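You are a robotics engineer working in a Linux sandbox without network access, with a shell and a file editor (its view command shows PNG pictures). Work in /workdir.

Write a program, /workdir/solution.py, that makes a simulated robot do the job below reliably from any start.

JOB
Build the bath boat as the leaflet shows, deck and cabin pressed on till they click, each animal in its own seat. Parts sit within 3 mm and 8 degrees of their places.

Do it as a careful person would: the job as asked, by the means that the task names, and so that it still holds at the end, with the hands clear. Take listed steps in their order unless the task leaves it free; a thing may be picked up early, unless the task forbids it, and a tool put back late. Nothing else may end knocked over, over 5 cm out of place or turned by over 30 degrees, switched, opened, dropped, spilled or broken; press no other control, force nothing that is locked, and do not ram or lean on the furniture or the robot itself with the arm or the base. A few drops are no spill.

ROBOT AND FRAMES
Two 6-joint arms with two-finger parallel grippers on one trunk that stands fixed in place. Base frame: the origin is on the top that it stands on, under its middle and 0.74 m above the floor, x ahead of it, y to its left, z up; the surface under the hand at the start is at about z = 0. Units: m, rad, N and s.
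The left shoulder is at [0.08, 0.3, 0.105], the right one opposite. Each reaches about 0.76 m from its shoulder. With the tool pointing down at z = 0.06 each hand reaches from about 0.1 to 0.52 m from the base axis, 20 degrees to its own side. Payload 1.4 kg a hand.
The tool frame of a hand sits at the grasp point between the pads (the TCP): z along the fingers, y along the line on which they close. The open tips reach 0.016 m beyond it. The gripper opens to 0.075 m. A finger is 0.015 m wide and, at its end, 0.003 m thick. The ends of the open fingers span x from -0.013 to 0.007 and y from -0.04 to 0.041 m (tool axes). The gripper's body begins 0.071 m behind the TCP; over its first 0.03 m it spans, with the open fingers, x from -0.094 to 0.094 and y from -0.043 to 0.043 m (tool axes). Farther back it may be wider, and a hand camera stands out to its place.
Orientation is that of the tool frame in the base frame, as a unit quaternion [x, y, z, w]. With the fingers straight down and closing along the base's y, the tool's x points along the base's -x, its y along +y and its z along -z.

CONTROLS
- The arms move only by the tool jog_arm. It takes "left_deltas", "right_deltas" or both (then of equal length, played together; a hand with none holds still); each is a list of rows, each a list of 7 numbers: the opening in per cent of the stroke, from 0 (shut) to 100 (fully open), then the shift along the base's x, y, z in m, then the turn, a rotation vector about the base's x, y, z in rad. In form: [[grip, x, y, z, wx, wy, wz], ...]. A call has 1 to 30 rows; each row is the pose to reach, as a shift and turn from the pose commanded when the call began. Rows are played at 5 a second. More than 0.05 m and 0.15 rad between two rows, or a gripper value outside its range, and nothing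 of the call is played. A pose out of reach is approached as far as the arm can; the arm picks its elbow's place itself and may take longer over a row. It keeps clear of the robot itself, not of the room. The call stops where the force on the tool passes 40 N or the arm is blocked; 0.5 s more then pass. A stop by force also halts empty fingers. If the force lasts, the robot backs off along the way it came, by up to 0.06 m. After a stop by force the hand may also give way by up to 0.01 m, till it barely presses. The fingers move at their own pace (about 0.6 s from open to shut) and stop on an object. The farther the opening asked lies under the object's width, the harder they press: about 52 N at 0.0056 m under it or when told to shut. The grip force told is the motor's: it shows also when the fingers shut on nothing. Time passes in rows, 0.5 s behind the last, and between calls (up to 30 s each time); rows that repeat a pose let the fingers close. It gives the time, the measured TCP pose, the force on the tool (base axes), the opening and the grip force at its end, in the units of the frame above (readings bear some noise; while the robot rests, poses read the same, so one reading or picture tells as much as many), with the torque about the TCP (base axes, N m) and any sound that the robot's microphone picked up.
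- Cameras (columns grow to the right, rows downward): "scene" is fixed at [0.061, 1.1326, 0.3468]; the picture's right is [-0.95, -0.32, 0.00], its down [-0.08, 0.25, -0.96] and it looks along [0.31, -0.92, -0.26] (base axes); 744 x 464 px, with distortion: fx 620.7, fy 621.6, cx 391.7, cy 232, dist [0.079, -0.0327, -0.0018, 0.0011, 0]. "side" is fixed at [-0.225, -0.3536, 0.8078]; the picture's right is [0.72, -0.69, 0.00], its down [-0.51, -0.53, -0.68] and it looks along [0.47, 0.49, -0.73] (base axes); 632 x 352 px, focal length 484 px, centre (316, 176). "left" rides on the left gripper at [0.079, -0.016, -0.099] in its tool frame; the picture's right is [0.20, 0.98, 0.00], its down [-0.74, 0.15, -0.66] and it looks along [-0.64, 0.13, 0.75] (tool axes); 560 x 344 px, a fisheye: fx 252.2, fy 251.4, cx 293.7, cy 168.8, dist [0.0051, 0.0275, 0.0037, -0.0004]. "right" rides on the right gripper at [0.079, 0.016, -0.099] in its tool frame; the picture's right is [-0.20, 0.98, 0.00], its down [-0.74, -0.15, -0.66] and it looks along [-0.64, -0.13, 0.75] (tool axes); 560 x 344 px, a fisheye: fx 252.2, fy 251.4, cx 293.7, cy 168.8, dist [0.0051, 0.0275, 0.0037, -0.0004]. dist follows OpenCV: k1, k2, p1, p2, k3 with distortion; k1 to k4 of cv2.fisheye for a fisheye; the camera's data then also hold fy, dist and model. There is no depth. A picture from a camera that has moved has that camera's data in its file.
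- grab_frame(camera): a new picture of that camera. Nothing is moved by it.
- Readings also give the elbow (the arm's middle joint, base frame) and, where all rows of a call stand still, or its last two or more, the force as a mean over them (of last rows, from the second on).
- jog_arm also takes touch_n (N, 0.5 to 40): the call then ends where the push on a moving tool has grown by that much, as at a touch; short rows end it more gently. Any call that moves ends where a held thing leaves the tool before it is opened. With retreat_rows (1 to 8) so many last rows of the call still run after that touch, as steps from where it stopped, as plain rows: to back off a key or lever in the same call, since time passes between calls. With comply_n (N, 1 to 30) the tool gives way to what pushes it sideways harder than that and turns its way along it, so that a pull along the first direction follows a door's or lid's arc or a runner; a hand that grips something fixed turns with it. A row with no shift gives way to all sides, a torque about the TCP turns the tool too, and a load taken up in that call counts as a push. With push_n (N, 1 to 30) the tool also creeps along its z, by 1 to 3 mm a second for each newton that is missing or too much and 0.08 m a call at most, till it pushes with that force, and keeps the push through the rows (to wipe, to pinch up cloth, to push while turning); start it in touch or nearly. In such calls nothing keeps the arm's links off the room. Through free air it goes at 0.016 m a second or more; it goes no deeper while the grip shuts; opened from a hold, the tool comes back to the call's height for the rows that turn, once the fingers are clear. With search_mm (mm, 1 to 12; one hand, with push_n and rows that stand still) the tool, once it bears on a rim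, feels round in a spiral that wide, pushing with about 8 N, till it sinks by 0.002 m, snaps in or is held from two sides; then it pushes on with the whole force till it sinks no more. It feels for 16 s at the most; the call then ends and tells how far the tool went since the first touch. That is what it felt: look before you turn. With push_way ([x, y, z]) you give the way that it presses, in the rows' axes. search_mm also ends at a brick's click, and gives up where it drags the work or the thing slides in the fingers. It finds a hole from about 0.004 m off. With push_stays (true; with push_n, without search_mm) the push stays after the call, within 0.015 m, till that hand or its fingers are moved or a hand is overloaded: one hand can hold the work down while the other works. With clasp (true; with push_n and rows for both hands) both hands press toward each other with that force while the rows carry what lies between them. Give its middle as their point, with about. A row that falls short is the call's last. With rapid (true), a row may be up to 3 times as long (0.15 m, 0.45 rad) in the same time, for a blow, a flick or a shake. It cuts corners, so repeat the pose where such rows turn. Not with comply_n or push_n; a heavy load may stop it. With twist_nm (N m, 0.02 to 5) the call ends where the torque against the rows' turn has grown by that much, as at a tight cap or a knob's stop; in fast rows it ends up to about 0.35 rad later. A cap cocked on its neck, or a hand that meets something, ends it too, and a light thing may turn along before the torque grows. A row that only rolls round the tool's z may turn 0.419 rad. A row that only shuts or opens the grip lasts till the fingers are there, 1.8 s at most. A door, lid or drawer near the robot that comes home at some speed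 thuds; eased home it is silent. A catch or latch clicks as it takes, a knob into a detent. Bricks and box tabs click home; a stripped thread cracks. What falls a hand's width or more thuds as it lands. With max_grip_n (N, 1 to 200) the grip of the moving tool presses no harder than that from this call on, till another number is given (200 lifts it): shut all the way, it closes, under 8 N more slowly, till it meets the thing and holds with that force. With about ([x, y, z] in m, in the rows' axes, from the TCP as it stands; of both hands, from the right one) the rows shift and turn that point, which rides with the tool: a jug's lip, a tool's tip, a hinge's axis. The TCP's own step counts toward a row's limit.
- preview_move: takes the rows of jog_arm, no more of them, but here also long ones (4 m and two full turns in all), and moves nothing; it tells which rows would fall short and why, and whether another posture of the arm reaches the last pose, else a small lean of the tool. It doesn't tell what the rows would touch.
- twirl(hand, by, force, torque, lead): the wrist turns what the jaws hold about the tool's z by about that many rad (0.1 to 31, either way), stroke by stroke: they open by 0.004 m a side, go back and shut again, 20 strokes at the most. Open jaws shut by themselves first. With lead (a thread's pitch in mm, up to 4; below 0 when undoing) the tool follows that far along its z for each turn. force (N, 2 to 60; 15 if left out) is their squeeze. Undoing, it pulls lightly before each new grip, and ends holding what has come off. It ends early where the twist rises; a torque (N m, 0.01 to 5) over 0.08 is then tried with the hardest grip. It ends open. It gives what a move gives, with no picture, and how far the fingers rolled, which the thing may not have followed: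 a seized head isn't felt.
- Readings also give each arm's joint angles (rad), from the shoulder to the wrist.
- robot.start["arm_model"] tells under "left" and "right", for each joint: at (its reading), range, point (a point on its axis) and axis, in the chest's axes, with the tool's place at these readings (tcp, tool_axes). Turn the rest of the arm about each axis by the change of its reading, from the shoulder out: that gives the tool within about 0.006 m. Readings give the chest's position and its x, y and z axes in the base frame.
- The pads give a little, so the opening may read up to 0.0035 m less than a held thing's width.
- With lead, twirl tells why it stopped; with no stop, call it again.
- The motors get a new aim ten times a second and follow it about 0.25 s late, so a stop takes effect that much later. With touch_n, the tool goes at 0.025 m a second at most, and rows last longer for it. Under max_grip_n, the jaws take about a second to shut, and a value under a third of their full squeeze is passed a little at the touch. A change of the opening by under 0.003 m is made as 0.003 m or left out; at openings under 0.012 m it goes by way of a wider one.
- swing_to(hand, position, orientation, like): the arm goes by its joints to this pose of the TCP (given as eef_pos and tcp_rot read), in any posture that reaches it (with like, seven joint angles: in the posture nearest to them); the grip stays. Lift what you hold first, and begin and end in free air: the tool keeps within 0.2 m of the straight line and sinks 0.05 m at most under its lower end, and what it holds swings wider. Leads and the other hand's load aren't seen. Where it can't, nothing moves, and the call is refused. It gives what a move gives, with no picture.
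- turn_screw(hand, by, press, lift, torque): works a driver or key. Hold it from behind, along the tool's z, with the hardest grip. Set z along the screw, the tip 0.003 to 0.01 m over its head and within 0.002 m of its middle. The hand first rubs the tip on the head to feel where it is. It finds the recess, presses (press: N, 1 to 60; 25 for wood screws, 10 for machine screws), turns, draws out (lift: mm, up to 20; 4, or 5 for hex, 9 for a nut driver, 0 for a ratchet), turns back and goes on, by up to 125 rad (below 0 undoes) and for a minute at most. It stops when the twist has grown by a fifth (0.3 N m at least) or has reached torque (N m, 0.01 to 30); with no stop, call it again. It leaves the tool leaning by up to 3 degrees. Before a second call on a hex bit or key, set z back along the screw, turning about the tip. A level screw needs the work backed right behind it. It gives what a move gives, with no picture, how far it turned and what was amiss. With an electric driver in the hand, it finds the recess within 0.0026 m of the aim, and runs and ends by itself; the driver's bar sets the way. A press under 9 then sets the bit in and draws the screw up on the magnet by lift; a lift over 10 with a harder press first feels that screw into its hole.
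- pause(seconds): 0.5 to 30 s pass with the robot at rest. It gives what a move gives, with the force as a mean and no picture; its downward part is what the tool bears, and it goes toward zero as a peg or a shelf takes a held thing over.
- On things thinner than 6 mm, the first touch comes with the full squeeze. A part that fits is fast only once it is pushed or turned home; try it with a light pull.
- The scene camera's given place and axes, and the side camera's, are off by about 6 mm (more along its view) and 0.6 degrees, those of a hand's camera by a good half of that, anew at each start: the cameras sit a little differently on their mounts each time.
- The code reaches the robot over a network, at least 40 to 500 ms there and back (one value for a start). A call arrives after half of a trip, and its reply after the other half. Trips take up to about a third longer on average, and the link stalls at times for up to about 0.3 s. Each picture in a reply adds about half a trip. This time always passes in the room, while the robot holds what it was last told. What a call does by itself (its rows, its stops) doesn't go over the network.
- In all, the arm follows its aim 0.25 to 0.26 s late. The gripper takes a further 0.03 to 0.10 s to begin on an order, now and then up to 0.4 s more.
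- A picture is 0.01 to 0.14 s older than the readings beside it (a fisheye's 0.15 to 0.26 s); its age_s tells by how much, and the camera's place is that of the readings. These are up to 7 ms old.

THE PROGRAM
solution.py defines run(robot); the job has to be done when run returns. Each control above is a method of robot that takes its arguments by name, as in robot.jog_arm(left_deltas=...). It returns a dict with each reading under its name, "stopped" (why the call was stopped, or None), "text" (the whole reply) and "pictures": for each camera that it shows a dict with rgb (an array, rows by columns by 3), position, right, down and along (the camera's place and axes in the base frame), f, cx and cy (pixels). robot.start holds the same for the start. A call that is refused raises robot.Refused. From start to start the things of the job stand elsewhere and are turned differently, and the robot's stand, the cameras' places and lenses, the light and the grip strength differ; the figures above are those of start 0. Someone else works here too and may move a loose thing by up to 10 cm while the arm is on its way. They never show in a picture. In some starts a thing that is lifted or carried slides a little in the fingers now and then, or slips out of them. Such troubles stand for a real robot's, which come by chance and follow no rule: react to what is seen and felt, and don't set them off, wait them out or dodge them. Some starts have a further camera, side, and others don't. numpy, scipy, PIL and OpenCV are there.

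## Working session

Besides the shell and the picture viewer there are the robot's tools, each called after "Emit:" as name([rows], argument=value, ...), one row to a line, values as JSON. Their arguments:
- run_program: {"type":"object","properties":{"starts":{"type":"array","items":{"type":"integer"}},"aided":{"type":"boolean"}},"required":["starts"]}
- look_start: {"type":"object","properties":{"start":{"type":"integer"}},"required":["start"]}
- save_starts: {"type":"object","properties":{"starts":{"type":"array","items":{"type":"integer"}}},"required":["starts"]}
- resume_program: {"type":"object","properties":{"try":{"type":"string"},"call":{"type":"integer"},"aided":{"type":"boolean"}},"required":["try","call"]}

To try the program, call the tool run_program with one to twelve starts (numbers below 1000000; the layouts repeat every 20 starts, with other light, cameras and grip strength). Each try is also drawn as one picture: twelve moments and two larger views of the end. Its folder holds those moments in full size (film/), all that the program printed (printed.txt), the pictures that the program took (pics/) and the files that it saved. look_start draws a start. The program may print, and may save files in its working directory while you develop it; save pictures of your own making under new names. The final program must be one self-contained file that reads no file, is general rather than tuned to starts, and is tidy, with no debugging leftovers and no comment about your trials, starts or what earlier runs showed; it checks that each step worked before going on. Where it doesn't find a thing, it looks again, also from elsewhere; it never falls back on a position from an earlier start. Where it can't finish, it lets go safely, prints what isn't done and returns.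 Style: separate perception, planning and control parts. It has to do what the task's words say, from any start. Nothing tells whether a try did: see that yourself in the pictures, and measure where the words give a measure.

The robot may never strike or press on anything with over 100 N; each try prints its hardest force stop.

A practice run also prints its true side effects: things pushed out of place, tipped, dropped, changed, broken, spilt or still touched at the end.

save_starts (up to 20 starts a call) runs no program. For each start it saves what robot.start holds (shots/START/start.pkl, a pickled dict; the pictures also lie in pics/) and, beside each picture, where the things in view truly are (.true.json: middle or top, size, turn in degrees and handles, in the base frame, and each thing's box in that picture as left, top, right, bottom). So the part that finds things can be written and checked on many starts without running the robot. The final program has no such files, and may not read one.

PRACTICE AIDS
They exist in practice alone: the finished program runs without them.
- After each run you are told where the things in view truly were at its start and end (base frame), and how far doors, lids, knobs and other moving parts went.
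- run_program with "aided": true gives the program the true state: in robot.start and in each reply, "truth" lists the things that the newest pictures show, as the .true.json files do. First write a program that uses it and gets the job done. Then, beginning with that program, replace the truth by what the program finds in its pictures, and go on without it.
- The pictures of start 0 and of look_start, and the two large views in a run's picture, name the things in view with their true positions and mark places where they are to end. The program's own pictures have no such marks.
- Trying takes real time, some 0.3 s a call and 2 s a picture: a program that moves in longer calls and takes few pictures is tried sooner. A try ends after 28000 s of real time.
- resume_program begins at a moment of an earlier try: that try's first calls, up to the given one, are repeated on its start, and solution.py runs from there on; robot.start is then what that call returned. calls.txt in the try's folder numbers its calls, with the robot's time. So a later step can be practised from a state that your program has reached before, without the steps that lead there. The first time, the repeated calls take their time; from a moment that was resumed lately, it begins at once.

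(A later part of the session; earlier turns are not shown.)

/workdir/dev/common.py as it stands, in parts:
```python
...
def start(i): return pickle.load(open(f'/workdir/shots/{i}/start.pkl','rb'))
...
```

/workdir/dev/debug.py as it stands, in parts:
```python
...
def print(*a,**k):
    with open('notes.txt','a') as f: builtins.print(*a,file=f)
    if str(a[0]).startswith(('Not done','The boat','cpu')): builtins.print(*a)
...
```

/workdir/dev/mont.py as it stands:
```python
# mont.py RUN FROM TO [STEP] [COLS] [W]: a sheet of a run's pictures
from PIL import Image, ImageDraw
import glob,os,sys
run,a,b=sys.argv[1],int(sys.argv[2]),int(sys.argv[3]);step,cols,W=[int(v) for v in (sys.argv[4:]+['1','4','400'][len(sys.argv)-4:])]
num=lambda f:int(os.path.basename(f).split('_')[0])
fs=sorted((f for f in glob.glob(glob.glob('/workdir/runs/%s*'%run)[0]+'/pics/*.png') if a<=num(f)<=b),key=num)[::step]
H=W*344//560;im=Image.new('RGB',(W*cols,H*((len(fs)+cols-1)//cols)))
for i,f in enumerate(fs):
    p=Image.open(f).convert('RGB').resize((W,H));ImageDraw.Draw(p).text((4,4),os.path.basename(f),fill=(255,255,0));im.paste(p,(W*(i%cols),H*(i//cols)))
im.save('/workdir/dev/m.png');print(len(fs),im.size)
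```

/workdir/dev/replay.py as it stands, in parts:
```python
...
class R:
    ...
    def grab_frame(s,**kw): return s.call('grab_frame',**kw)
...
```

```bash
cd /workdir/dev; python3 judge.py <<'E'
358: boat hull middle [0.302, 0.159, 0.02], turned -74.0 degrees; ballast weight middle [0.304, 0.148, 0.012], turned 106.0 degrees; paddle wheel middle [0.273, 0.262, 0.03], turned -75.0 degrees; wheel hood middle [0.272, 0.262, 0.053], turned -74.0 degrees; cabin roof middle [0.291, 0.195, 0.085], turned 106.0 degrees; boat funnel middle [0.285, 0.216, 0.102], turned 147.0 degrees; boat funnel middle [0.297, 0.174, 0.102], turned -89.0 degrees; flag mast middle [0.288, 0.203, 0.119], turned -74.0 degrees; toy lifebuoy middle [0.331, 0.055, 0.05], turned -75.0 degrees; toy lion middle [0.319, 0.097, 0.071], turned -75.0 degrees; toy giraffe middle [0.329, 0.141, 0.08], turned -75.0 degrees; toy fox middle [0.288, 0.13, 0.072], turned -74.0 degrees; boat deck middle [0.302, 0.159, 0.048], turned -74.0 degrees; boat cabin middle [0.291, 0.196, 0.062], turned 106.0 degrees
359: boat hull middle [0.271, -0.072, 0.02], turned 1.0 degrees; ballast weight middle [0.281, -0.071, 0.012], turned 1.0 degrees; paddle wheel middle [0.164, -0.073, 0.03], turned 1.0 degrees; wheel hood middle [0.163, -0.073, 0.053], turned -180.0 degrees; cabin roof middle [0.232, -0.072, 0.085], turned -179.0 degrees; boat funnel middle [0.253, -0.072, 0.102], turned -1.0 degrees; boat funnel middle [0.209, -0.072, 0.102], turned 23.0 degrees; flag mast middle [0.223, -0.072, 0.119], turned 1.0 degrees; toy lifebuoy middle [0.377, -0.07, 0.05], turned -30.0 degrees; toy lion middle [0.334, -0.071, 0.071], turned 3.0 degrees; toy giraffe middle [0.294, -0.05, 0.08], turned 4.0 degrees; toy fox middle [0.296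, -0.094, 0.072], turned -1.0 degrees; boat deck middle [0.27, -0.072, 0.048], turned 1.0 degrees; boat cabin middle [0.232, -0.072, 0.062], turned 1.0 degrees
360: boat hull middle [0.253, 0.054, 0.02], turned 62.0 degrees; paddle wheel middle [0.201, -0.041, 0.03], turned 62.0 degrees; wheel hood middle [0.202, -0.04, 0.053], turned -119.0 degrees; cabin roof middle [0.235, 0.02, 0.085], turned 61.0 degrees; boat funnel middle [0.224, 0.0, 0.102], turned 151.0 degrees; boat funnel middle [0.245, 0.039, 0.102], turned 96.0 degrees; flag mast middle [0.231, 0.012, 0.119], turned 61.0 degrees; toy lifebuoy middle [0.303, 0.148, 0.05], turned 2.0 degrees; toy lion middle [0.283, 0.11, 0.071], turned 62.0 degrees; toy giraffe middle [0.245, 0.085, 0.08], turned 63.0 degrees; toy fox middle [0.283, 0.065, 0.072], turned 62.0 degrees; boat deck middle [0.253, 0.054, 0.048], turned 62.0 degrees; boat cabin middle [0.235, 0.02, 0.062], turned 61.0 degrees
361: boat hull middle [0.348, -0.154, 0.02], turned 135.0 degrees; paddle wheel middle [0.424, -0.23, 0.03], turned -45.0 degrees; wheel hood middle [0.425, -0.23, 0.053], turned 135.0 degrees; cabin roof middle [0.376, -0.181, 0.085], turned 135.0 degrees; boat funnel middle [0.361, -0.166, 0.102], turned -97.0 degrees; boat funnel middle [0.392, -0.197, 0.102], turned 88.0 degrees; flag mast middle [0.382, -0.187, 0.119], turned 134.0 degrees; toy lifebuoy middle [0.272, -0.08, 0.05], turned -165.0 degrees; toy lion middle [0.303, -0.11, 0.071], turned 136.0 degrees; toy giraffe middle [0.316, -0.153, 0.08], turned 137.0 degrees; toy fox middle [0.346, -0.122, 0.072], turned 135.0 degrees; boat deck middle [0.349, -0.155, 0.048], turned 135.0 degrees; boat cabin middle [0.376, -0.182, 0.062], turned -45.0 degrees
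362: boat hull middle [0.319, -0.054, 0.02], turned 75.0 degrees; ballast weight middle [0.322, -0.043, 0.012], turned 74.0 degrees; paddle wheel middle [0.291, -0.158, 0.03], turned -105.0 degrees; wheel hood middle [0.29, -0.156, 0.053], turned -105.0 degrees; cabin roof middle [0.309, -0.091, 0.085], turned -106.0 degrees; boat funnel middle [0.316, -0.07, 0.102], turned -52.0 degrees; boat funnel middle [0.303, -0.112, 0.102], turned -116.0 degrees; flag mast middle [0.307, -0.099, 0.119], turned 73.0 degrees; toy lifebuoy middle [0.347, 0.049, 0.05], turned 150.0 degrees; toy lion middle [0.336, 0.008, 0.071], turned 75.0 degrees; toy giraffe middle [0.305, -0.024, 0.08], turned 74.0 degrees; toy fox middle [0.346, -0.035, 0.072], turned 75.0 degrees; boat deck middle [0.319, -0.054, 0.048], turned 75.0 degrees; boat cabin middle [0.309, -0.091, 0.062], turned 75.0 degrees
363: boat hull middle [0.396, 0.154, 0.02], turned -135.0 degrees; paddle wheel middle [0.472, 0.23, 0.03], turned -135.0 degrees; wheel hood middle [0.471, 0.23, 0.053], turned 45.0 degrees; cabin roof middle [0.423, 0.182, 0.085], turned -135.0 degrees; boat funnel middle [0.408, 0.166, 0.102], turned -76.0 degrees; boat funnel middle [0.438, 0.197, 0.102], turned 34.0 degrees; flag mast middle [0.429, 0.188, 0.119], turned -135.0 degrees; toy lifebuoy middle [0.322, 0.078, 0.05], turned -75.0 degrees; toy lion middle [0.352, 0.109, 0.071], turned -135.0 degrees; toy giraffe middle [0.394, 0.121, 0.08], turned -135.0 degrees; toy fox middle [0.364, 0.151, 0.072], turned -132.0 degrees; boat deck middle [0.397, 0.154, 0.048], turned -135.0 degrees; boat cabin middle [0.423, 0.181, 0.062], turned 45.0 degrees
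E
cd ..; grep -v -E "^[0-9]+ [0-9.]+ s (jog_arm|grab_frame|pause|swing_to)$" runs/071_start362/calls.txt | head; python3 dev/mont.py 071_start362 590 700 1 6 240
```

```text
358 n=13 missing set() worst 1.7 mm (toy lifebuoy), 1 deg (paddle wheel)
359 n=13 missing set() worst 2.3 mm (boat funnel), 3 deg (toy giraffe)
360 n=12 missing {'ballast weight'} worst 1.5 mm (paddle wheel), 1 deg (wheel hood)
361 n=12 missing {'ballast weight'} worst 1.8 mm (boat funnel), 2 deg (toy giraffe)
362 n=13 missing set() worst 1.9 mm (wheel hood), 2 deg (flag mast)
363 n=12 missing {'ballast weight'} worst 1.5 mm (toy lifebuoy), 3 deg (toy fox)
39 (1440, 1029)
```

View /workdir/dev/m.png

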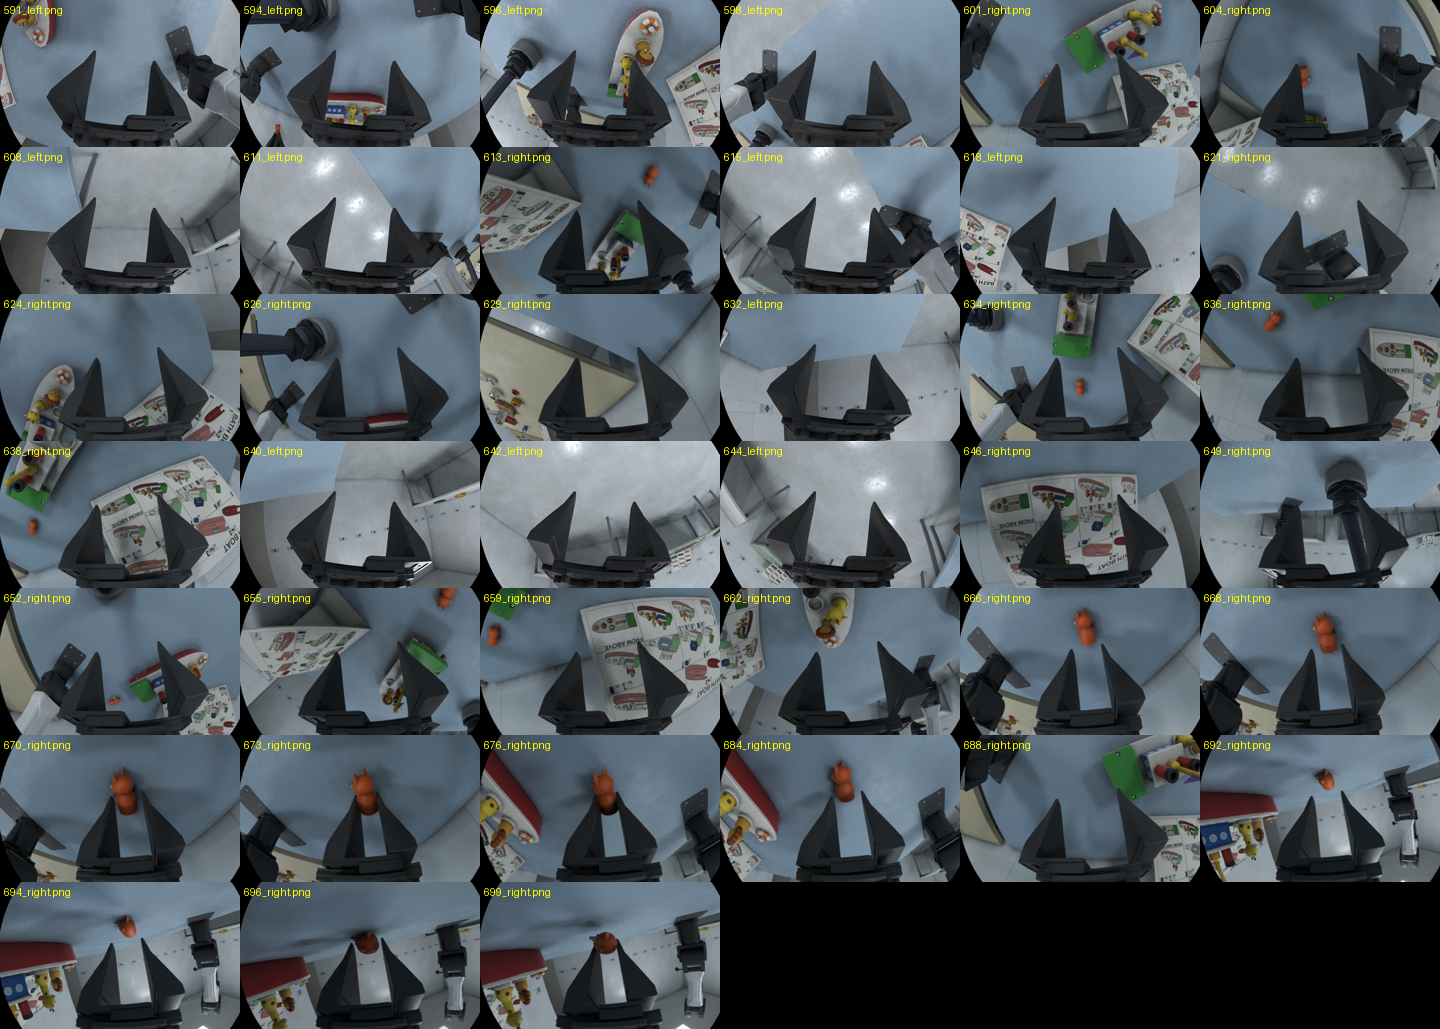

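```bash
cd /workdir; python3 dev/mont.py 071_start362 540 592 1 5 290; ls runs/071_start362/film; sed -n '545,575p' runs/071_start362/calls.txt | tr '\n' ';'
```

```text
14 (1450, 534)
00_0s.png
01_68s.png
02_112s.png
03_189s.png
04_268s.png
05_377s.png
06_528s.png
07_729s.png
08_958s.png
09_1185s.png
10_1392s.png
11_1549s.png
545 1164.4 s jog_arm;546 1164.7 s grab_frame;547 1168.0 s jog_arm;548 1169.3 s jog_arm;549 1169.5 s grab_frame;550 1177.1 s jog_arm;551 1178.9 s jog_arm;552 1179.1 s grab_frame;553 1184.7 s jog_arm;554 1186.8 s jog_arm;555 1187.1 s grab_frame;556 1192.7 s jog_arm;557 1193.8 s jog_arm;558 1194.1 s grab_frame;559 1197.3 s jog_arm;560 1197.5 s grab_frame;561 1202.3 s jog_arm;562 1202.5 s grab_frame;563 1208.2 s jog_arm;564 1211.9 s jog_arm;565 1212.2 s grab_frame;566 1217.9 s jog_arm;567 1222.1 s jog_arm;568 1222.4 s grab_frame;569 1228.3 s jog_arm;570 1231.0 s jog_arm;571 1231.2 s grab_frame;572 1237.3 s jog_arm;573 1237.5 s grab_frame;574 1243.2 s jog_arm;575 1246.0 s jog_arm;
```

View /workdir/dev/m.png

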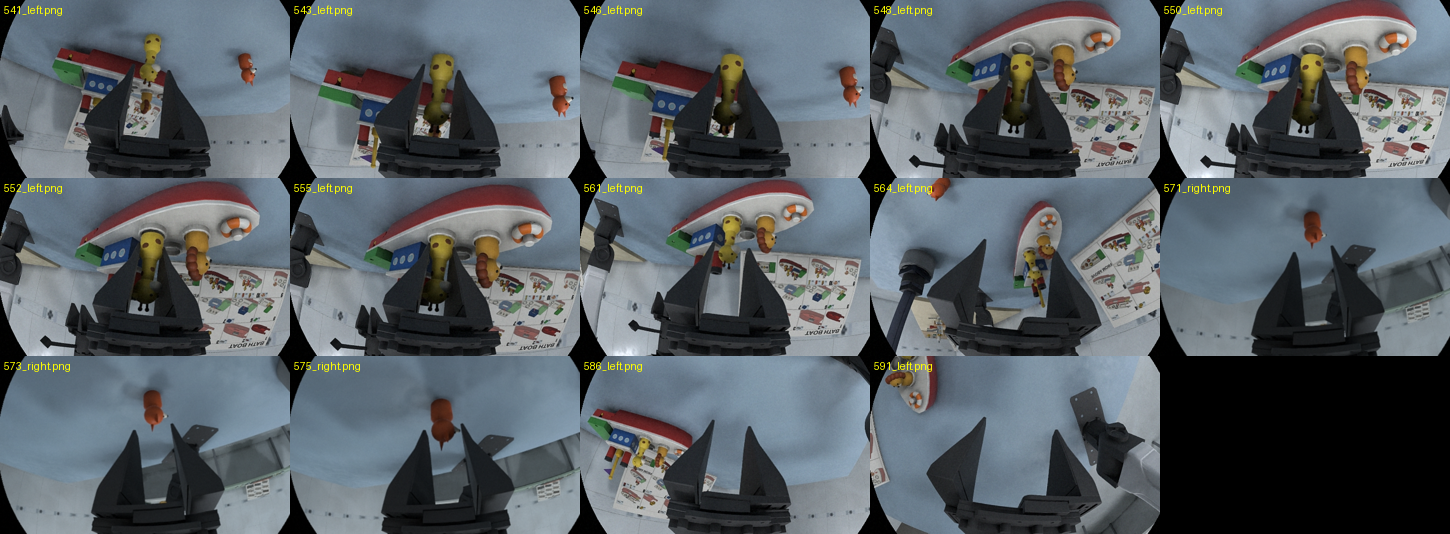

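```bash
cd /workdir; python3 - <<'E'
import glob,os,json
r='runs/071_start362'
calls=[l.split() for l in open(r+'/calls.txt')]
g=[(int(c[0]),c[1]) for c in calls if c[3]=='grab_frame']
p=sorted((int(os.path.basename(f).split('_')[0]),os.path.basename(f)) for f in glob.glob(r+'/pics/*.png') if not os.path.basename(f).startswith('000'))
print(len(g),len(p))
for a,b in zip(g,p):
    if 560<b[0]<596: print(a,b, [round(v,3) for v in json.load(open(r+'/pics/'+b[1][:-4]+'.json'))['position']])
for c in calls[512:545]: print(' '.join(c),end='; ')
E
cat src/50_driver.py
```

```text
237 237
(510, '1071.7') (561, '561_left.png') [0.225, 0.101, 0.166]
(513, '1077.0') (564, '564_left.png') [0.299, 0.197, 0.226]
(520, '1100.0') (571, '571_right.png') [0.235, 0.03, 0.162]
(522, '1103.4') (573, '573_right.png') [0.233, 0.036, 0.148]
(524, '1107.3') (575, '575_right.png') [0.227, 0.046, 0.117]
(534, '1131.4') (586, '586_left.png') [0.062, 0.151, 0.159]
(539, '1144.4') (591, '591_left.png') [0.177, 0.131, 0.257]
(542, '1152.8') (594, '594_left.png') [0.026, 0.109, 0.238]
513 1077.0 s grab_frame; 514 1079.9 s jog_arm; 515 1085.1 s jog_arm; 516 1089.8 s jog_arm; 517 1092.0 s jog_arm; 518 1096.8 s jog_arm; 519 1099.7 s jog_arm; 520 1100.0 s grab_frame; 521 1103.1 s jog_arm; 522 1103.4 s grab_frame; 523 1107.1 s jog_arm; 524 1107.3 s grab_frame; 525 1108.6 s jog_arm; 526 1109.7 s jog_arm; 527 1111.0 s jog_arm; 528 1113.2 s jog_arm; 529 1115.8 s jog_arm; 530 1120.8 s jog_arm; 531 1124.0 s jog_arm; 532 1128.8 s jog_arm; 533 1131.1 s jog_arm; 534 1131.4 s grab_frame; 535 1137.9 s jog_arm; 536 1139.2 s jog_arm; 537 1143.0 s jog_arm; 538 1144.2 s jog_arm; 539 1144.4 s grab_frame; 540 1151.3 s jog_arm; 541 1152.6 s jog_arm; 542 1152.8 s grab_frame; 543 1158.6 s jog_arm; 544 1158.8 s grab_frame; 545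 1164.4 s jog_arm; # ======================================================================================
# Control: the motors
# ======================================================================================


class Setback(Exception):
    """Something didn't go as planned; the step is taken up again from what is then seen."""

    def __init__(self, reason, gravity=1):
        super().__init__(reason)
        self.gravity = gravity


MISHAPS = (Setback, ValueError, IndexError, RuntimeError, cv2.error)  # with what a poor picture can lead to


class Driver:
    """Moves the arms through joint readings, commanding each joint ahead by its friction."""

    FRICTION = np.array([5.4, 7.6, 11.5, 1, 3.5, 9.3]) / 1000  # how far a joint trails its command
    LOAD_FRICTION = np.array([0, 1.36, 0, 6.5, 6.2, 0]) / 1000  # and how much more for each N m on it
    SAG = np.array([0, -2, -1.7, -8.5, 7.5, 0]) / 1000  # how far it trails whichever way it runs
    STIFFNESS = np.array([80, 80, 80, 10, 10, 10])  # N m / rad
    RUN_UP = np.array([9, 20, 18, 18, 12, 9]) / 1000  # how far a joint must run to stop as expected
    TOUCH = 13  # N; an upward force on an open hand that friction doesn't account for

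    def __init__(self, robot, world):
        self.robot, self.world = robot, world
        self.commands = {side: arm.joints for side, arm in world.arms.items()}
        self.grips = dict.fromkeys(SIDES, 100.0)
        self.ways = {side: np.zeros(6) for side in SIDES}  # the way in which each joint is driven
        self.runs = {side: np.ones(6) for side in SIDES}  # the same in the last approach
        self.sags = dict.fromkeys(SIDES, self.SAG)  # as learnt in this posture
        self.practice = dict.fromkeys(SIDES, 0)  # from how many approaches
        self.reply, self.heard = robot.start, ""

    def friction(self, arm):
        return self.FRICTION + self.LOAD_FRICTION * np.abs(arm.torques)

    def lead(self, arm, ways):
        """How far ahead of its goal each joint is commanded when it runs a given way."""
        return self.sags[arm.side] + ways * self.friction(arm)

    def look(self, camera):
        return self.world.observe(camera, self.robot.grab_frame(camera=camera)["pictures"][camera])

    def send(self, arm, commands):
        """Play joint commands; a stop before their end is a setback."""
        if np.isnan(commands).any():
            raise Setback("a pose is out of reach")
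        rows = [self.commands[arm.side]]
        for command in commands:
            rows += list(self._steps(arm.sign, rows[-1], command))
        for begin in range(0, len(rows) - 1, 20):
            played = np.array(rows[begin:begin + 21])
            tools = ideal_tool(arm.sign, played)
            deltas = np.c_[np.full(len(tools) - 1, self.grips[arm.side]), difference(tools[1:], tools[0])]
            try:
                self.reply = self.robot.jog_arm(**{arm.side + "_deltas": deltas.tolist()})
            except self.robot.Refused as refusal:
                raise Setback(f"a move of the {arm.side} arm was refused") from refusal
            self.heard += str(self.reply.get("heard", ""))
            self._keep_track(arm, played, tools)
            self._check(arm, played[-1])

    def _keep_track(self, arm, rows, tools):
        """Work out what the arms are now commanded to, also where a move didn't run to its end."""
        self.commands[arm.side] = rows[-1]
        short = re.search(r"row (\d+): .*short by ([\d.]+) m and ([\d.]+) rad", self.reply["text"])
        if self.reply["stopped"]:
            self.commands = {side: World.joints_in(self.reply, side) for side in SIDES}
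        elif short:
            last, joints = int(short[1]), World.joints_in(self.reply, arm.side)
            step = norm(difference(tools[last], tools[last - 1]).reshape(2, 3)) @ (1, 0.2)
            lack = min((float(short[2]) + 0.2 * float(short[3])) / (step + 1e-9), 1)
            self.commands[arm.side] = np.clip(rows[last] + lack * (rows[last - 1] - rows[last]),
                                              joints + self.lead(arm, -1.5), joints + self.lead(arm, 1.5))
        self.world.read(self.reply, self.commands)

    def _check(self, arm, asked):
        """Make sure that a move has ended as it should."""
        if arm.held and arm.width < arm.grip - 3 * MM:
            raise Setback(f"the {arm.held.name} has slipped out")
        if self.reply["stopped"]:
            raise Setback(f"the {arm.side} arm was stopped")
        if self.grips[arm.side] > 0 and self.reply[arm.side + "_wrist_force"][2] > self.TOUCH:
            arm.balks.append(arm.joints)
            raise Setback(f"the {arm.side} hand has come down on something")
        if np.abs(asked - self.commands[arm.side]).max() > 0.02:
            arm.balks.append(arm.joints)
            raise Setback(f"the {arm.side} arm fell short", 0.5)

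    @staticmethod
    def _steps(sign, start, end):
        for count in itertools.count(2):
            rows = np.linspace(start, end, count)
            tools = ideal_tool(sign, rows)
            steps = difference(tools[1:], tools[:-1])
            if norm(steps[:, :3]).max() < 0.042 and norm(steps[:, 3:]).max() < 0.125:
                return rows[1:]

    def follow(self, arm, rows):
        """Move through rows of readings."""
        ways, commands = self.ways[arm.side], []
        for step, row in zip(np.diff(rows, axis=0, prepend=arm.joints[None]), rows):
            ways[:] = np.where(np.abs(step) > 1e-4, np.sign(step), ways)
            commands.append(row + self.lead(arm, ways))
        self.send(arm, commands + commands[-1:])

    def travel(self, arm, goal, floor):
        """Go to a posture round all that is in the way. Tells whether there was a way."""
        room = Room.as_it_is(self.world, arm)
        for margin in (0.02, 0.012, 0.006, 0.003) if np.isfinite(goal).all() else ():
            route = room.route(arm.joints, goal, floor * margin / 0.02, margin)
            if route is not None:
                self.sags[arm.side], self.practice[arm.side] = self.SAG, 0
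                self.follow(arm, np.concatenate([np.linspace(a, b, int(norm((b - a) * JOINT_PACE) / 0.04) + 2)[1:]
                                                 for a, b in zip(route, route[1:])]))
                return True
        return False

    @staticmethod
    def line(arm, start, end, shares, ways):
        """The readings that take the tool along a straight line."""
        step = difference(end, start)
        return np.array([arm.fine_joints_for(nudge(start, share * step), ways) for share in shares])

    def glide(self, arm, end):
        """Move the tool in a straight line from where it is."""
        count = int(norm(end[:3, 3] - arm.frame[:3, 3]) / 0.007) + 2
        shares = np.r_[0, 0.02, np.linspace(0, 1, count)[1:]]
        rows = self.line(arm, arm.frame, end, shares, arm.drive)
        self.follow(arm, (rows - np.outer(1 - shares, rows[0] - arm.joints))[1:])

    def approach(self, arm, start, end, straight=0.0, learn=True):
        """Ease from `start` to `end`, each joint running one way, and learn from where it stops.

        Joints that have little to do take a run-up, which is over `straight` before the end.
        """
        side, length = arm.side, norm(end[:3, 3] - start[:3, 3])
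        rates = (arm.joints_for(end) - arm.joints_for(start)) / length
        self.runs[side] = ways = np.where(np.abs(rates) > 0.15, np.sign(rates), self.runs[side])
        times = np.linspace(0, 1, int(length / 0.007) + 7)
        shares = times ** 2 * (3 - 2 * times)
        rows = self.line(arm, start, end, shares, ways)
        run_up = np.maximum(self.RUN_UP - ways * (rows[-1] - rows[0]), 0)
        rows -= np.outer(np.maximum(1 - shares / (1 - straight / length), 0), ways * run_up)
        rows = ways * np.minimum.accumulate((ways * rows)[::-1])[::-1]
        count = int(norm(start[:3, 3] - arm.frame[:3, 3]) / 0.008) + 1
        back = self.line(arm, arm.frame, start, np.arange(1, count) / count, -ways).reshape(-1, 6)
        self.ways[side] = ways.copy()
        self.send(arm, [*(back + self.lead(arm, -ways * (np.abs(rates) > 0.15))),
                        *(rows[0] + self.lead(arm, share * ways) for share in (-1, -1, 0.5)),
                        *(np.r_[rows[1:], rows[-1:]] + self.lead(arm, ways))])
        if learn:
            note("overrun", ((arm.joints - rows[-1]) * 1000).round(), ways, show6(joint_twists(arm.sign, arm.links) @ (arm.joints - rows[-1])))
            self._learn(arm, arm.joints - rows[-1])

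    def _learn(self, arm, overrun):
        """Share an overrun out between the commands having drifted, the sag in this posture, and chance.

        Rows are relative, so what is lost of a move stays lost. That shows where a travel ends, in free air.
        """
        side = arm.side
        if not self.practice[side]:
            size = norm(joint_twists(arm.sign, arm.links) @ overrun / np.repeat([8 * MM, 2.7 * DEG], 3))
            drift = overrun * (size ** 2 + 0.15) / (size ** 2 + 1)
            self.commands[side], overrun = self.commands[side] + drift, overrun - drift
            self.world.read(self.reply, self.commands)
        self.practice[side] += 1
        chance = np.clip(overrun, -0.006, 0.006) * min(1 - 1 / (1 + self.practice[side]), 0.65)
        self.sags[side] = self.sags[side] - np.clip(overrun, -0.02, 0.02) + chance

    def carry_on(self, arm, start, end):
        """Go on along the line of the last approach, into touch or not."""
        ways = self.runs[arm.side]
        count = int(norm(end[:3, 3] - start[:3, 3]) / 0.002) + 2
        rows = self.line(arm, start, end, np.r_[np.linspace(0, 1, count)[1:], 1, 1], ways)
        self.send(arm, rows + self.lead(arm, ways))

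    def press(self, arm, point, force):
        """Bear straight down through a point, commanding each joint ahead by its share of the load."""
        load = -force * UP
        torques = np.r_[load, np.cross(point - arm.links[6, :3, 3], load)] @ joint_twists(arm.sign, arm.links)
        bend = torques / self.STIFFNESS
        goal = arm.joints + bend + self.lead(arm, np.clip(bend / self.friction(arm), -1, 1))
        self.send(arm, [*np.linspace(self.commands[arm.side], goal, 4)[1:], goal, goal])

    def relax(self, arm):
        """Stop pressing, and stay."""
        self.ways[arm.side] = np.zeros(6)
        self.send(arm, np.linspace(self.commands[arm.side], arm.joints + self.lead(arm, 0), 3)[1:])

    def set_fingers(self, arm, width):
        self.grips[arm.side] = float(np.clip(100 * width / STROKE, 0, 100))
        self.send(arm, [self.commands[arm.side]])
```

```bash
cd /workdir; cat > solution.py <<'E'
def run(robot):
    print(robot.start["text"][:1500])
    for cam in ("right", "scene"):
        r = robot.grab_frame(camera=cam)
        print(cam, [t for t in r.get("truth", []) if "fox" in str(t)])
E
```

```text
(no output)
```

Emit:
resume_program(try="071_start362", call=526, aided=true)

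```text
start 362: the program ran to its end; ended at 1110 s after 2 calls; force stops 1, the hardest at 40 N; side effects: boat fox is still touched; picture: runs/072_start362/film.png
truly, at the start (base frame, m): boat hull middle [0.404, 0.106, 0.02], turned -137.0 degrees; ballast weight middle [0.405, -0.226, 0.008], turned 57.0 degrees; paddle wheel middle [0.553, 0.272, 0.022], turned -70.0 degrees; wheel hood middle [0.167, -0.088, 0.008], turned -40.0 degrees; cabin roof middle [0.336, 0.412, 0.012], turned 22.0 degrees; boat funnel middle [0.263, 0.24, 0.017], turned -4.0 degrees; boat funnel middle [0.33, -0.263, 0.017], turned -159.0 degrees; flag mast middle [0.344, 0.196, 0.034], turned -164.0 degrees; toy lifebuoy middle [0.383, 0.34, 0.005], turned 139.0 degrees; toy lion middle [0.166, 0.098, 0.026], turned -119.0 degrees; toy giraffe middle [0.207, -0.004, 0.035], turned 135.0 degrees; toy fox middle [0.186, 0.155, 0.027], turned 176.0 degrees; boat deck middle [0.627, 0.15, 0.013], turned -134.0 degrees; boat cabin middle [0.438, -0.062, 0.017], turned 83.0 degrees; boat leaflet middle [0.656, -0.079, 0.133], turned -133.0 degrees
truly, at the end (base frame, m): boat hull middle [0.319, -0.054, 0.02], turned 75.0 degrees; ballast weight middle [0.322, -0.043, 0.012], turned 74.0 degrees; paddle wheel middle [0.291, -0.158, 0.03], turned -105.0 degrees; wheel hood middle [0.29, -0.156, 0.053], turned -105.0 degrees; cabin roof middle [0.309, -0.091, 0.085], turned -106.0 degrees; boat funnel middle [0.315, -0.07, 0.102], turned -52.0 degrees; boat funnel middle [0.303, -0.112, 0.102], turned -116.0 degrees; flag mast middle [0.307, -0.099, 0.119], turned 73.0 degrees; toy lifebuoy middle [0.347, 0.049, 0.05], turned 150.0 degrees; toy lion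 middle [0.336, 0.008, 0.071], turned 75.0 degrees; toy giraffe middle [0.305, -0.024, 0.08], turned 74.0 degrees; toy fox middle [0.187, 0.16, 0.028], turned 168.0 degrees; boat deck middle [0.319, -0.054, 0.048], turned 75.0 degrees; boat cabin middle [0.309, -0.091, 0.062], turned 75.0 degrees
time_s: 1109.7
left_eef_pos: [0.1967, 0.691, 0.1935]
left_tcp_rot: [-0.564, 0.803, 0.076, 0.177]
left_wrist_force: [-0.8, -1.7, -1.2]
left_wrist_torque: [-0.06, 0.02, 0.0]
left_width: 0.0746
left_grip_force: 0.1
left_joint angles: [-1.269, 0.431, 0.0, 1.025, 1.309, 1.477, -0.028]
left_elbow: [0.0991, 0.4251, 0.3452]
right_eef_pos: [0.1904, 0.1537, 0.0561]
right_tcp_rot: [0.838, -0.513, -0.162, -0.095]
right_wrist_force: [0.5, 2.0, 2.0]
right_wrist_torque: [-0.01, 0.01, 0.01]
right_width: 0.0214
right_grip_force: 58.0
right_joint angles: [1.258, 0.681, 0.0, 1.178, 1.012, 1.3, -0.749]
right_elbow: [0.117, -0.1228, 0.3099]
left joints allow a turn about the tool's z of: [2.094, -2.094]
chest position: [-0.0, -0.0, 0.1049]
chest axes: [[1.0, 0.0, 0.0], [0.0, 1.0, 0.0], [0.0, 0.0, 1.0]]
stops so far: 1, the hardest at 40 N
right [{'name': 'toy fox', 'centre': [0.187, 0.16, 0.028], 'size': [0.03, 0.024, 0.055], 'yaw': 168.0, 'tilt': 7, 'foot_top_z': [-0.001, 0.057]}]
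scene [{'name': 'toy fox', 'centre': [0.187, 0.16, 0.028], 'size': [0.03, 0.024, 0.055], 'yaw': 168.0, 'tilt': 7, 'foot_top_z': [-0.001, 0.057]}]
```

Emit:
resume_program(try="071_start362", call=525, aided=true)

```text
start 362: the program ran to its end; ended at 1109 s after 2 calls; force stops 1, the hardest at 40 N; side effects: boat fox is still touched; picture: runs/073_start362/film.png
truly, at the start (base frame, m): boat hull middle [0.404, 0.106, 0.02], turned -137.0 degrees; ballast weight middle [0.405, -0.226, 0.008], turned 57.0 degrees; paddle wheel middle [0.553, 0.272, 0.022], turned -70.0 degrees; wheel hood middle [0.167, -0.088, 0.008], turned -40.0 degrees; cabin roof middle [0.336, 0.412, 0.012], turned 22.0 degrees; boat funnel middle [0.263, 0.24, 0.017], turned -4.0 degrees; boat funnel middle [0.33, -0.263, 0.017], turned -159.0 degrees; flag mast middle [0.344, 0.196, 0.034], turned -164.0 degrees; toy lifebuoy middle [0.383, 0.34, 0.005], turned 139.0 degrees; toy lion middle [0.166, 0.098, 0.026], turned -119.0 degrees; toy giraffe middle [0.207, -0.004, 0.035], turned 135.0 degrees; toy fox middle [0.186, 0.155, 0.027], turned 176.0 degrees; boat deck middle [0.627, 0.15, 0.013], turned -134.0 degrees; boat cabin middle [0.438, -0.062, 0.017], turned 83.0 degrees; boat leaflet middle [0.656, -0.079, 0.133], turned -133.0 degrees
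truly, at the end (base frame, m): boat hull middle [0.319, -0.054, 0.02], turned 75.0 degrees; ballast weight middle [0.322, -0.043, 0.012], turned 74.0 degrees; paddle wheel middle [0.291, -0.158, 0.03], turned -105.0 degrees; wheel hood middle [0.29, -0.156, 0.053], turned -105.0 degrees; cabin roof middle [0.309, -0.091, 0.085], turned -106.0 degrees; boat funnel middle [0.315, -0.07, 0.102], turned -52.0 degrees; boat funnel middle [0.303, -0.112, 0.102], turned -116.0 degrees; flag mast middle [0.307, -0.099, 0.119], turned 73.0 degrees; toy lifebuoy middle [0.347, 0.049, 0.05], turned 150.0 degrees; toy lion middle [0.336, 0.008, 0.071], turned 75.0 degrees; toy giraffe middle [0.305, -0.024, 0.08], turned 74.0 degrees; toy fox middle [0.187, 0.16, 0.028], turned 168.0 degrees; boat deck middle [0.319, -0.054, 0.048], turned 75.0 degrees; boat cabin middle [0.309, -0.091, 0.062], turned 75.0 degrees
time_s: 1108.6
left_eef_pos: [0.1972, 0.6908, 0.1934]
left_tcp_rot: [-0.563, 0.804, 0.076, 0.177]
left_wrist_force: [-0.6, -0.2, 0.0]
left_mean force: [-1.61, -3.74, -2.62]
left_wrist_torque: [0.03, 0.02, 0.03]
left_width: 0.0746
left_grip_force: 0.1
left_joint angles: [-1.269, 0.431, 0.0, 1.025, 1.309, 1.477, -0.026]
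left_elbow: [0.0988, 0.4242, 0.345]
right_eef_pos: [0.1906, 0.1535, 0.056]
right_tcp_rot: [0.838, -0.513, -0.162, -0.095]
right_wrist_force: [1.0, 1.7, 2.2]
right_mean force: [0.33, -0.58, 4.33]
right_wrist_torque: [-0.04, 0.04, 0.01]
right_width: 0.0214
right_grip_force: 57.6
right_joint angles: [1.258, 0.681, 0.0, 1.178, 1.014, 1.3, -0.749]
right_elbow: [0.1169, -0.1229, 0.3098]
right joints allow a turn about the tool's z of: [2.967, -1.222]
chest position: [-0.0, -0.0, 0.1049]
chest axes: [[1.0, 0.0, 0.0], [0.0, 1.0, 0.0], [0.0, 0.0, 1.0]]
stops so far: 1, the hardest at 40 N
stopped in row 1 (right hand): the force on the tool passed its limit at 40 N (the readings are from after the stop); the commanded pose is now the measured one
right [{'name': 'toy fox', 'centre': [0.187, 0.16, 0.028], 'size': [0.03, 0.024, 0.055], 'yaw': 168.0, 'tilt': 7, 'foot_top_z': [-0.001, 0.057]}]
scene [{'name': 'toy fox', 'centre': [0.187, 0.16, 0.028], 'size': [0.03, 0.024, 0.055], 'yaw': 168.0, 'tilt': 7, 'foot_top_z': [-0.001, 0.057]}]
```

```bash
cd /workdir; cp final_067.py solution.py; cat dev/debug.py; cat dev/snap.py | head -60; grep -l "slipped out" runs/*/printed.txt | wc -l; for f in $(grep -l "slipped out" runs/*/printed.txt); do d=$(dirname $f); echo -n "$(basename $d):$(ls $d | grep -c -E 'notes|pkl') "; done
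```

```text
np.set_printoptions(precision=4,suppress=True,linewidth=170)
import builtins
def print(*a,**k):
    with open('notes.txt','a') as f: builtins.print(*a,file=f)
    if str(a[0]).startswith(('Not done','The boat','cpu')): builtins.print(*a)
class _Log:
    def __init__(s,robot):
        s._r=robot;s.start=robot.start;s.Refused=robot.Refused;s.n=0;s.truth=None;s.log=[];s.t=0
    def __getattr__(s,name):
        def call(**kw):
            r=getattr(s._r,name)(**kw);s.n+=1;s.truth=r.get('truth',s.truth);s.t=r.get('time_s',s.t)
            s.log.append((s.n,name,kw,{k:v for k,v in r.items() if k!='pictures'}));return r
        return call
_observe=World.observe
def _obs(w,name,pic):
    os.makedirs('snap',exist_ok=True)
    votes=w.table.points;w.table.points=None;lv=w.leaflet_views,w.recent;w.leaflet_views=w.recent=[]
    open('snap/%03d_%s.pkl'%(LOG.n,name),'wb').write(snap_dumps((w,name,{k:v for k,v in pic.items() if k!='rgb'},LOG.truth)));w.table.points=votes;w.leaflet_views,w.recent=lv
    miss=set(w.missing);t=time.process_time();k=_observe(w,name,pic)
    print('    #%d %s t%.0f %.1fs fits:%s%s%s%s'%(LOG.n,name[0],LOG.t,time.process_time()-t,','.join('%s%d'%(x.name.split()[-1][:3],f.support*10) for x,f in k.fits.items()),
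        ' DENIED '+','.join(x.name for x in k.denied) if k.denied else '',' NEW '+','.join(x.name for x in miss-set(w.missing)) if miss-set(w.missing) else '',
        ' LOST '+','.join(x.name for x in set(w.missing)-miss) if set(w.missing)-miss else ''),flush=True)
    return k
World.observe=_obs
_run=run
def run(robot):
    global LOG
    LOG=_Log(robot)
    try: _run(LOG)
    finally:
        pickle.dump(LOG.log,open('log.pkl','wb'));print('cpu',round(time.process_time()),'calls',LOG.n,'rss',__import__('resource').getrusage(0).ru_maxrss//1024)
import pickle, io, time, sys, os
def _named():
    d={'D:'+x.name:x for x in STEPS+[LEAFLET]}
    d.update({'M:'+x.name:x.mesh for x in STEPS+[LEAFLET]})
    return d
class _P(pickle.Pickler):
    names={id(v):k for k,v in _named().items()}
    def persistent_id(s,o):
        if isinstance(o,View): return 'V'
        if isinstance(o,type) and o.__name__ in globals() and globals()[o.__name__] is o and o.__module__==World.__module__: return 'C:'+o.__name__
        return s.names.get(id(o))
class _U(pickle.Unpickler):
    def persistent_load(s,k):
        return None if k=='V' else globals()[k[2:]] if k[0]=='C' else _named()[k]
def snap_dumps(o):
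    b=io.BytesIO();_P(b).dump(o);return __import__('zlib').compress(b.getvalue(),1)
def snap_loads(b): return _U(io.BytesIO(__import__('zlib').decompress(b))).load()
10
034_start202:0 034_start203:0 050_start304:0 053_start315:0 056_start330:0 067_start335:0 069_start349:0 070_start357:0 071_start358:0 071_start360:0 
```

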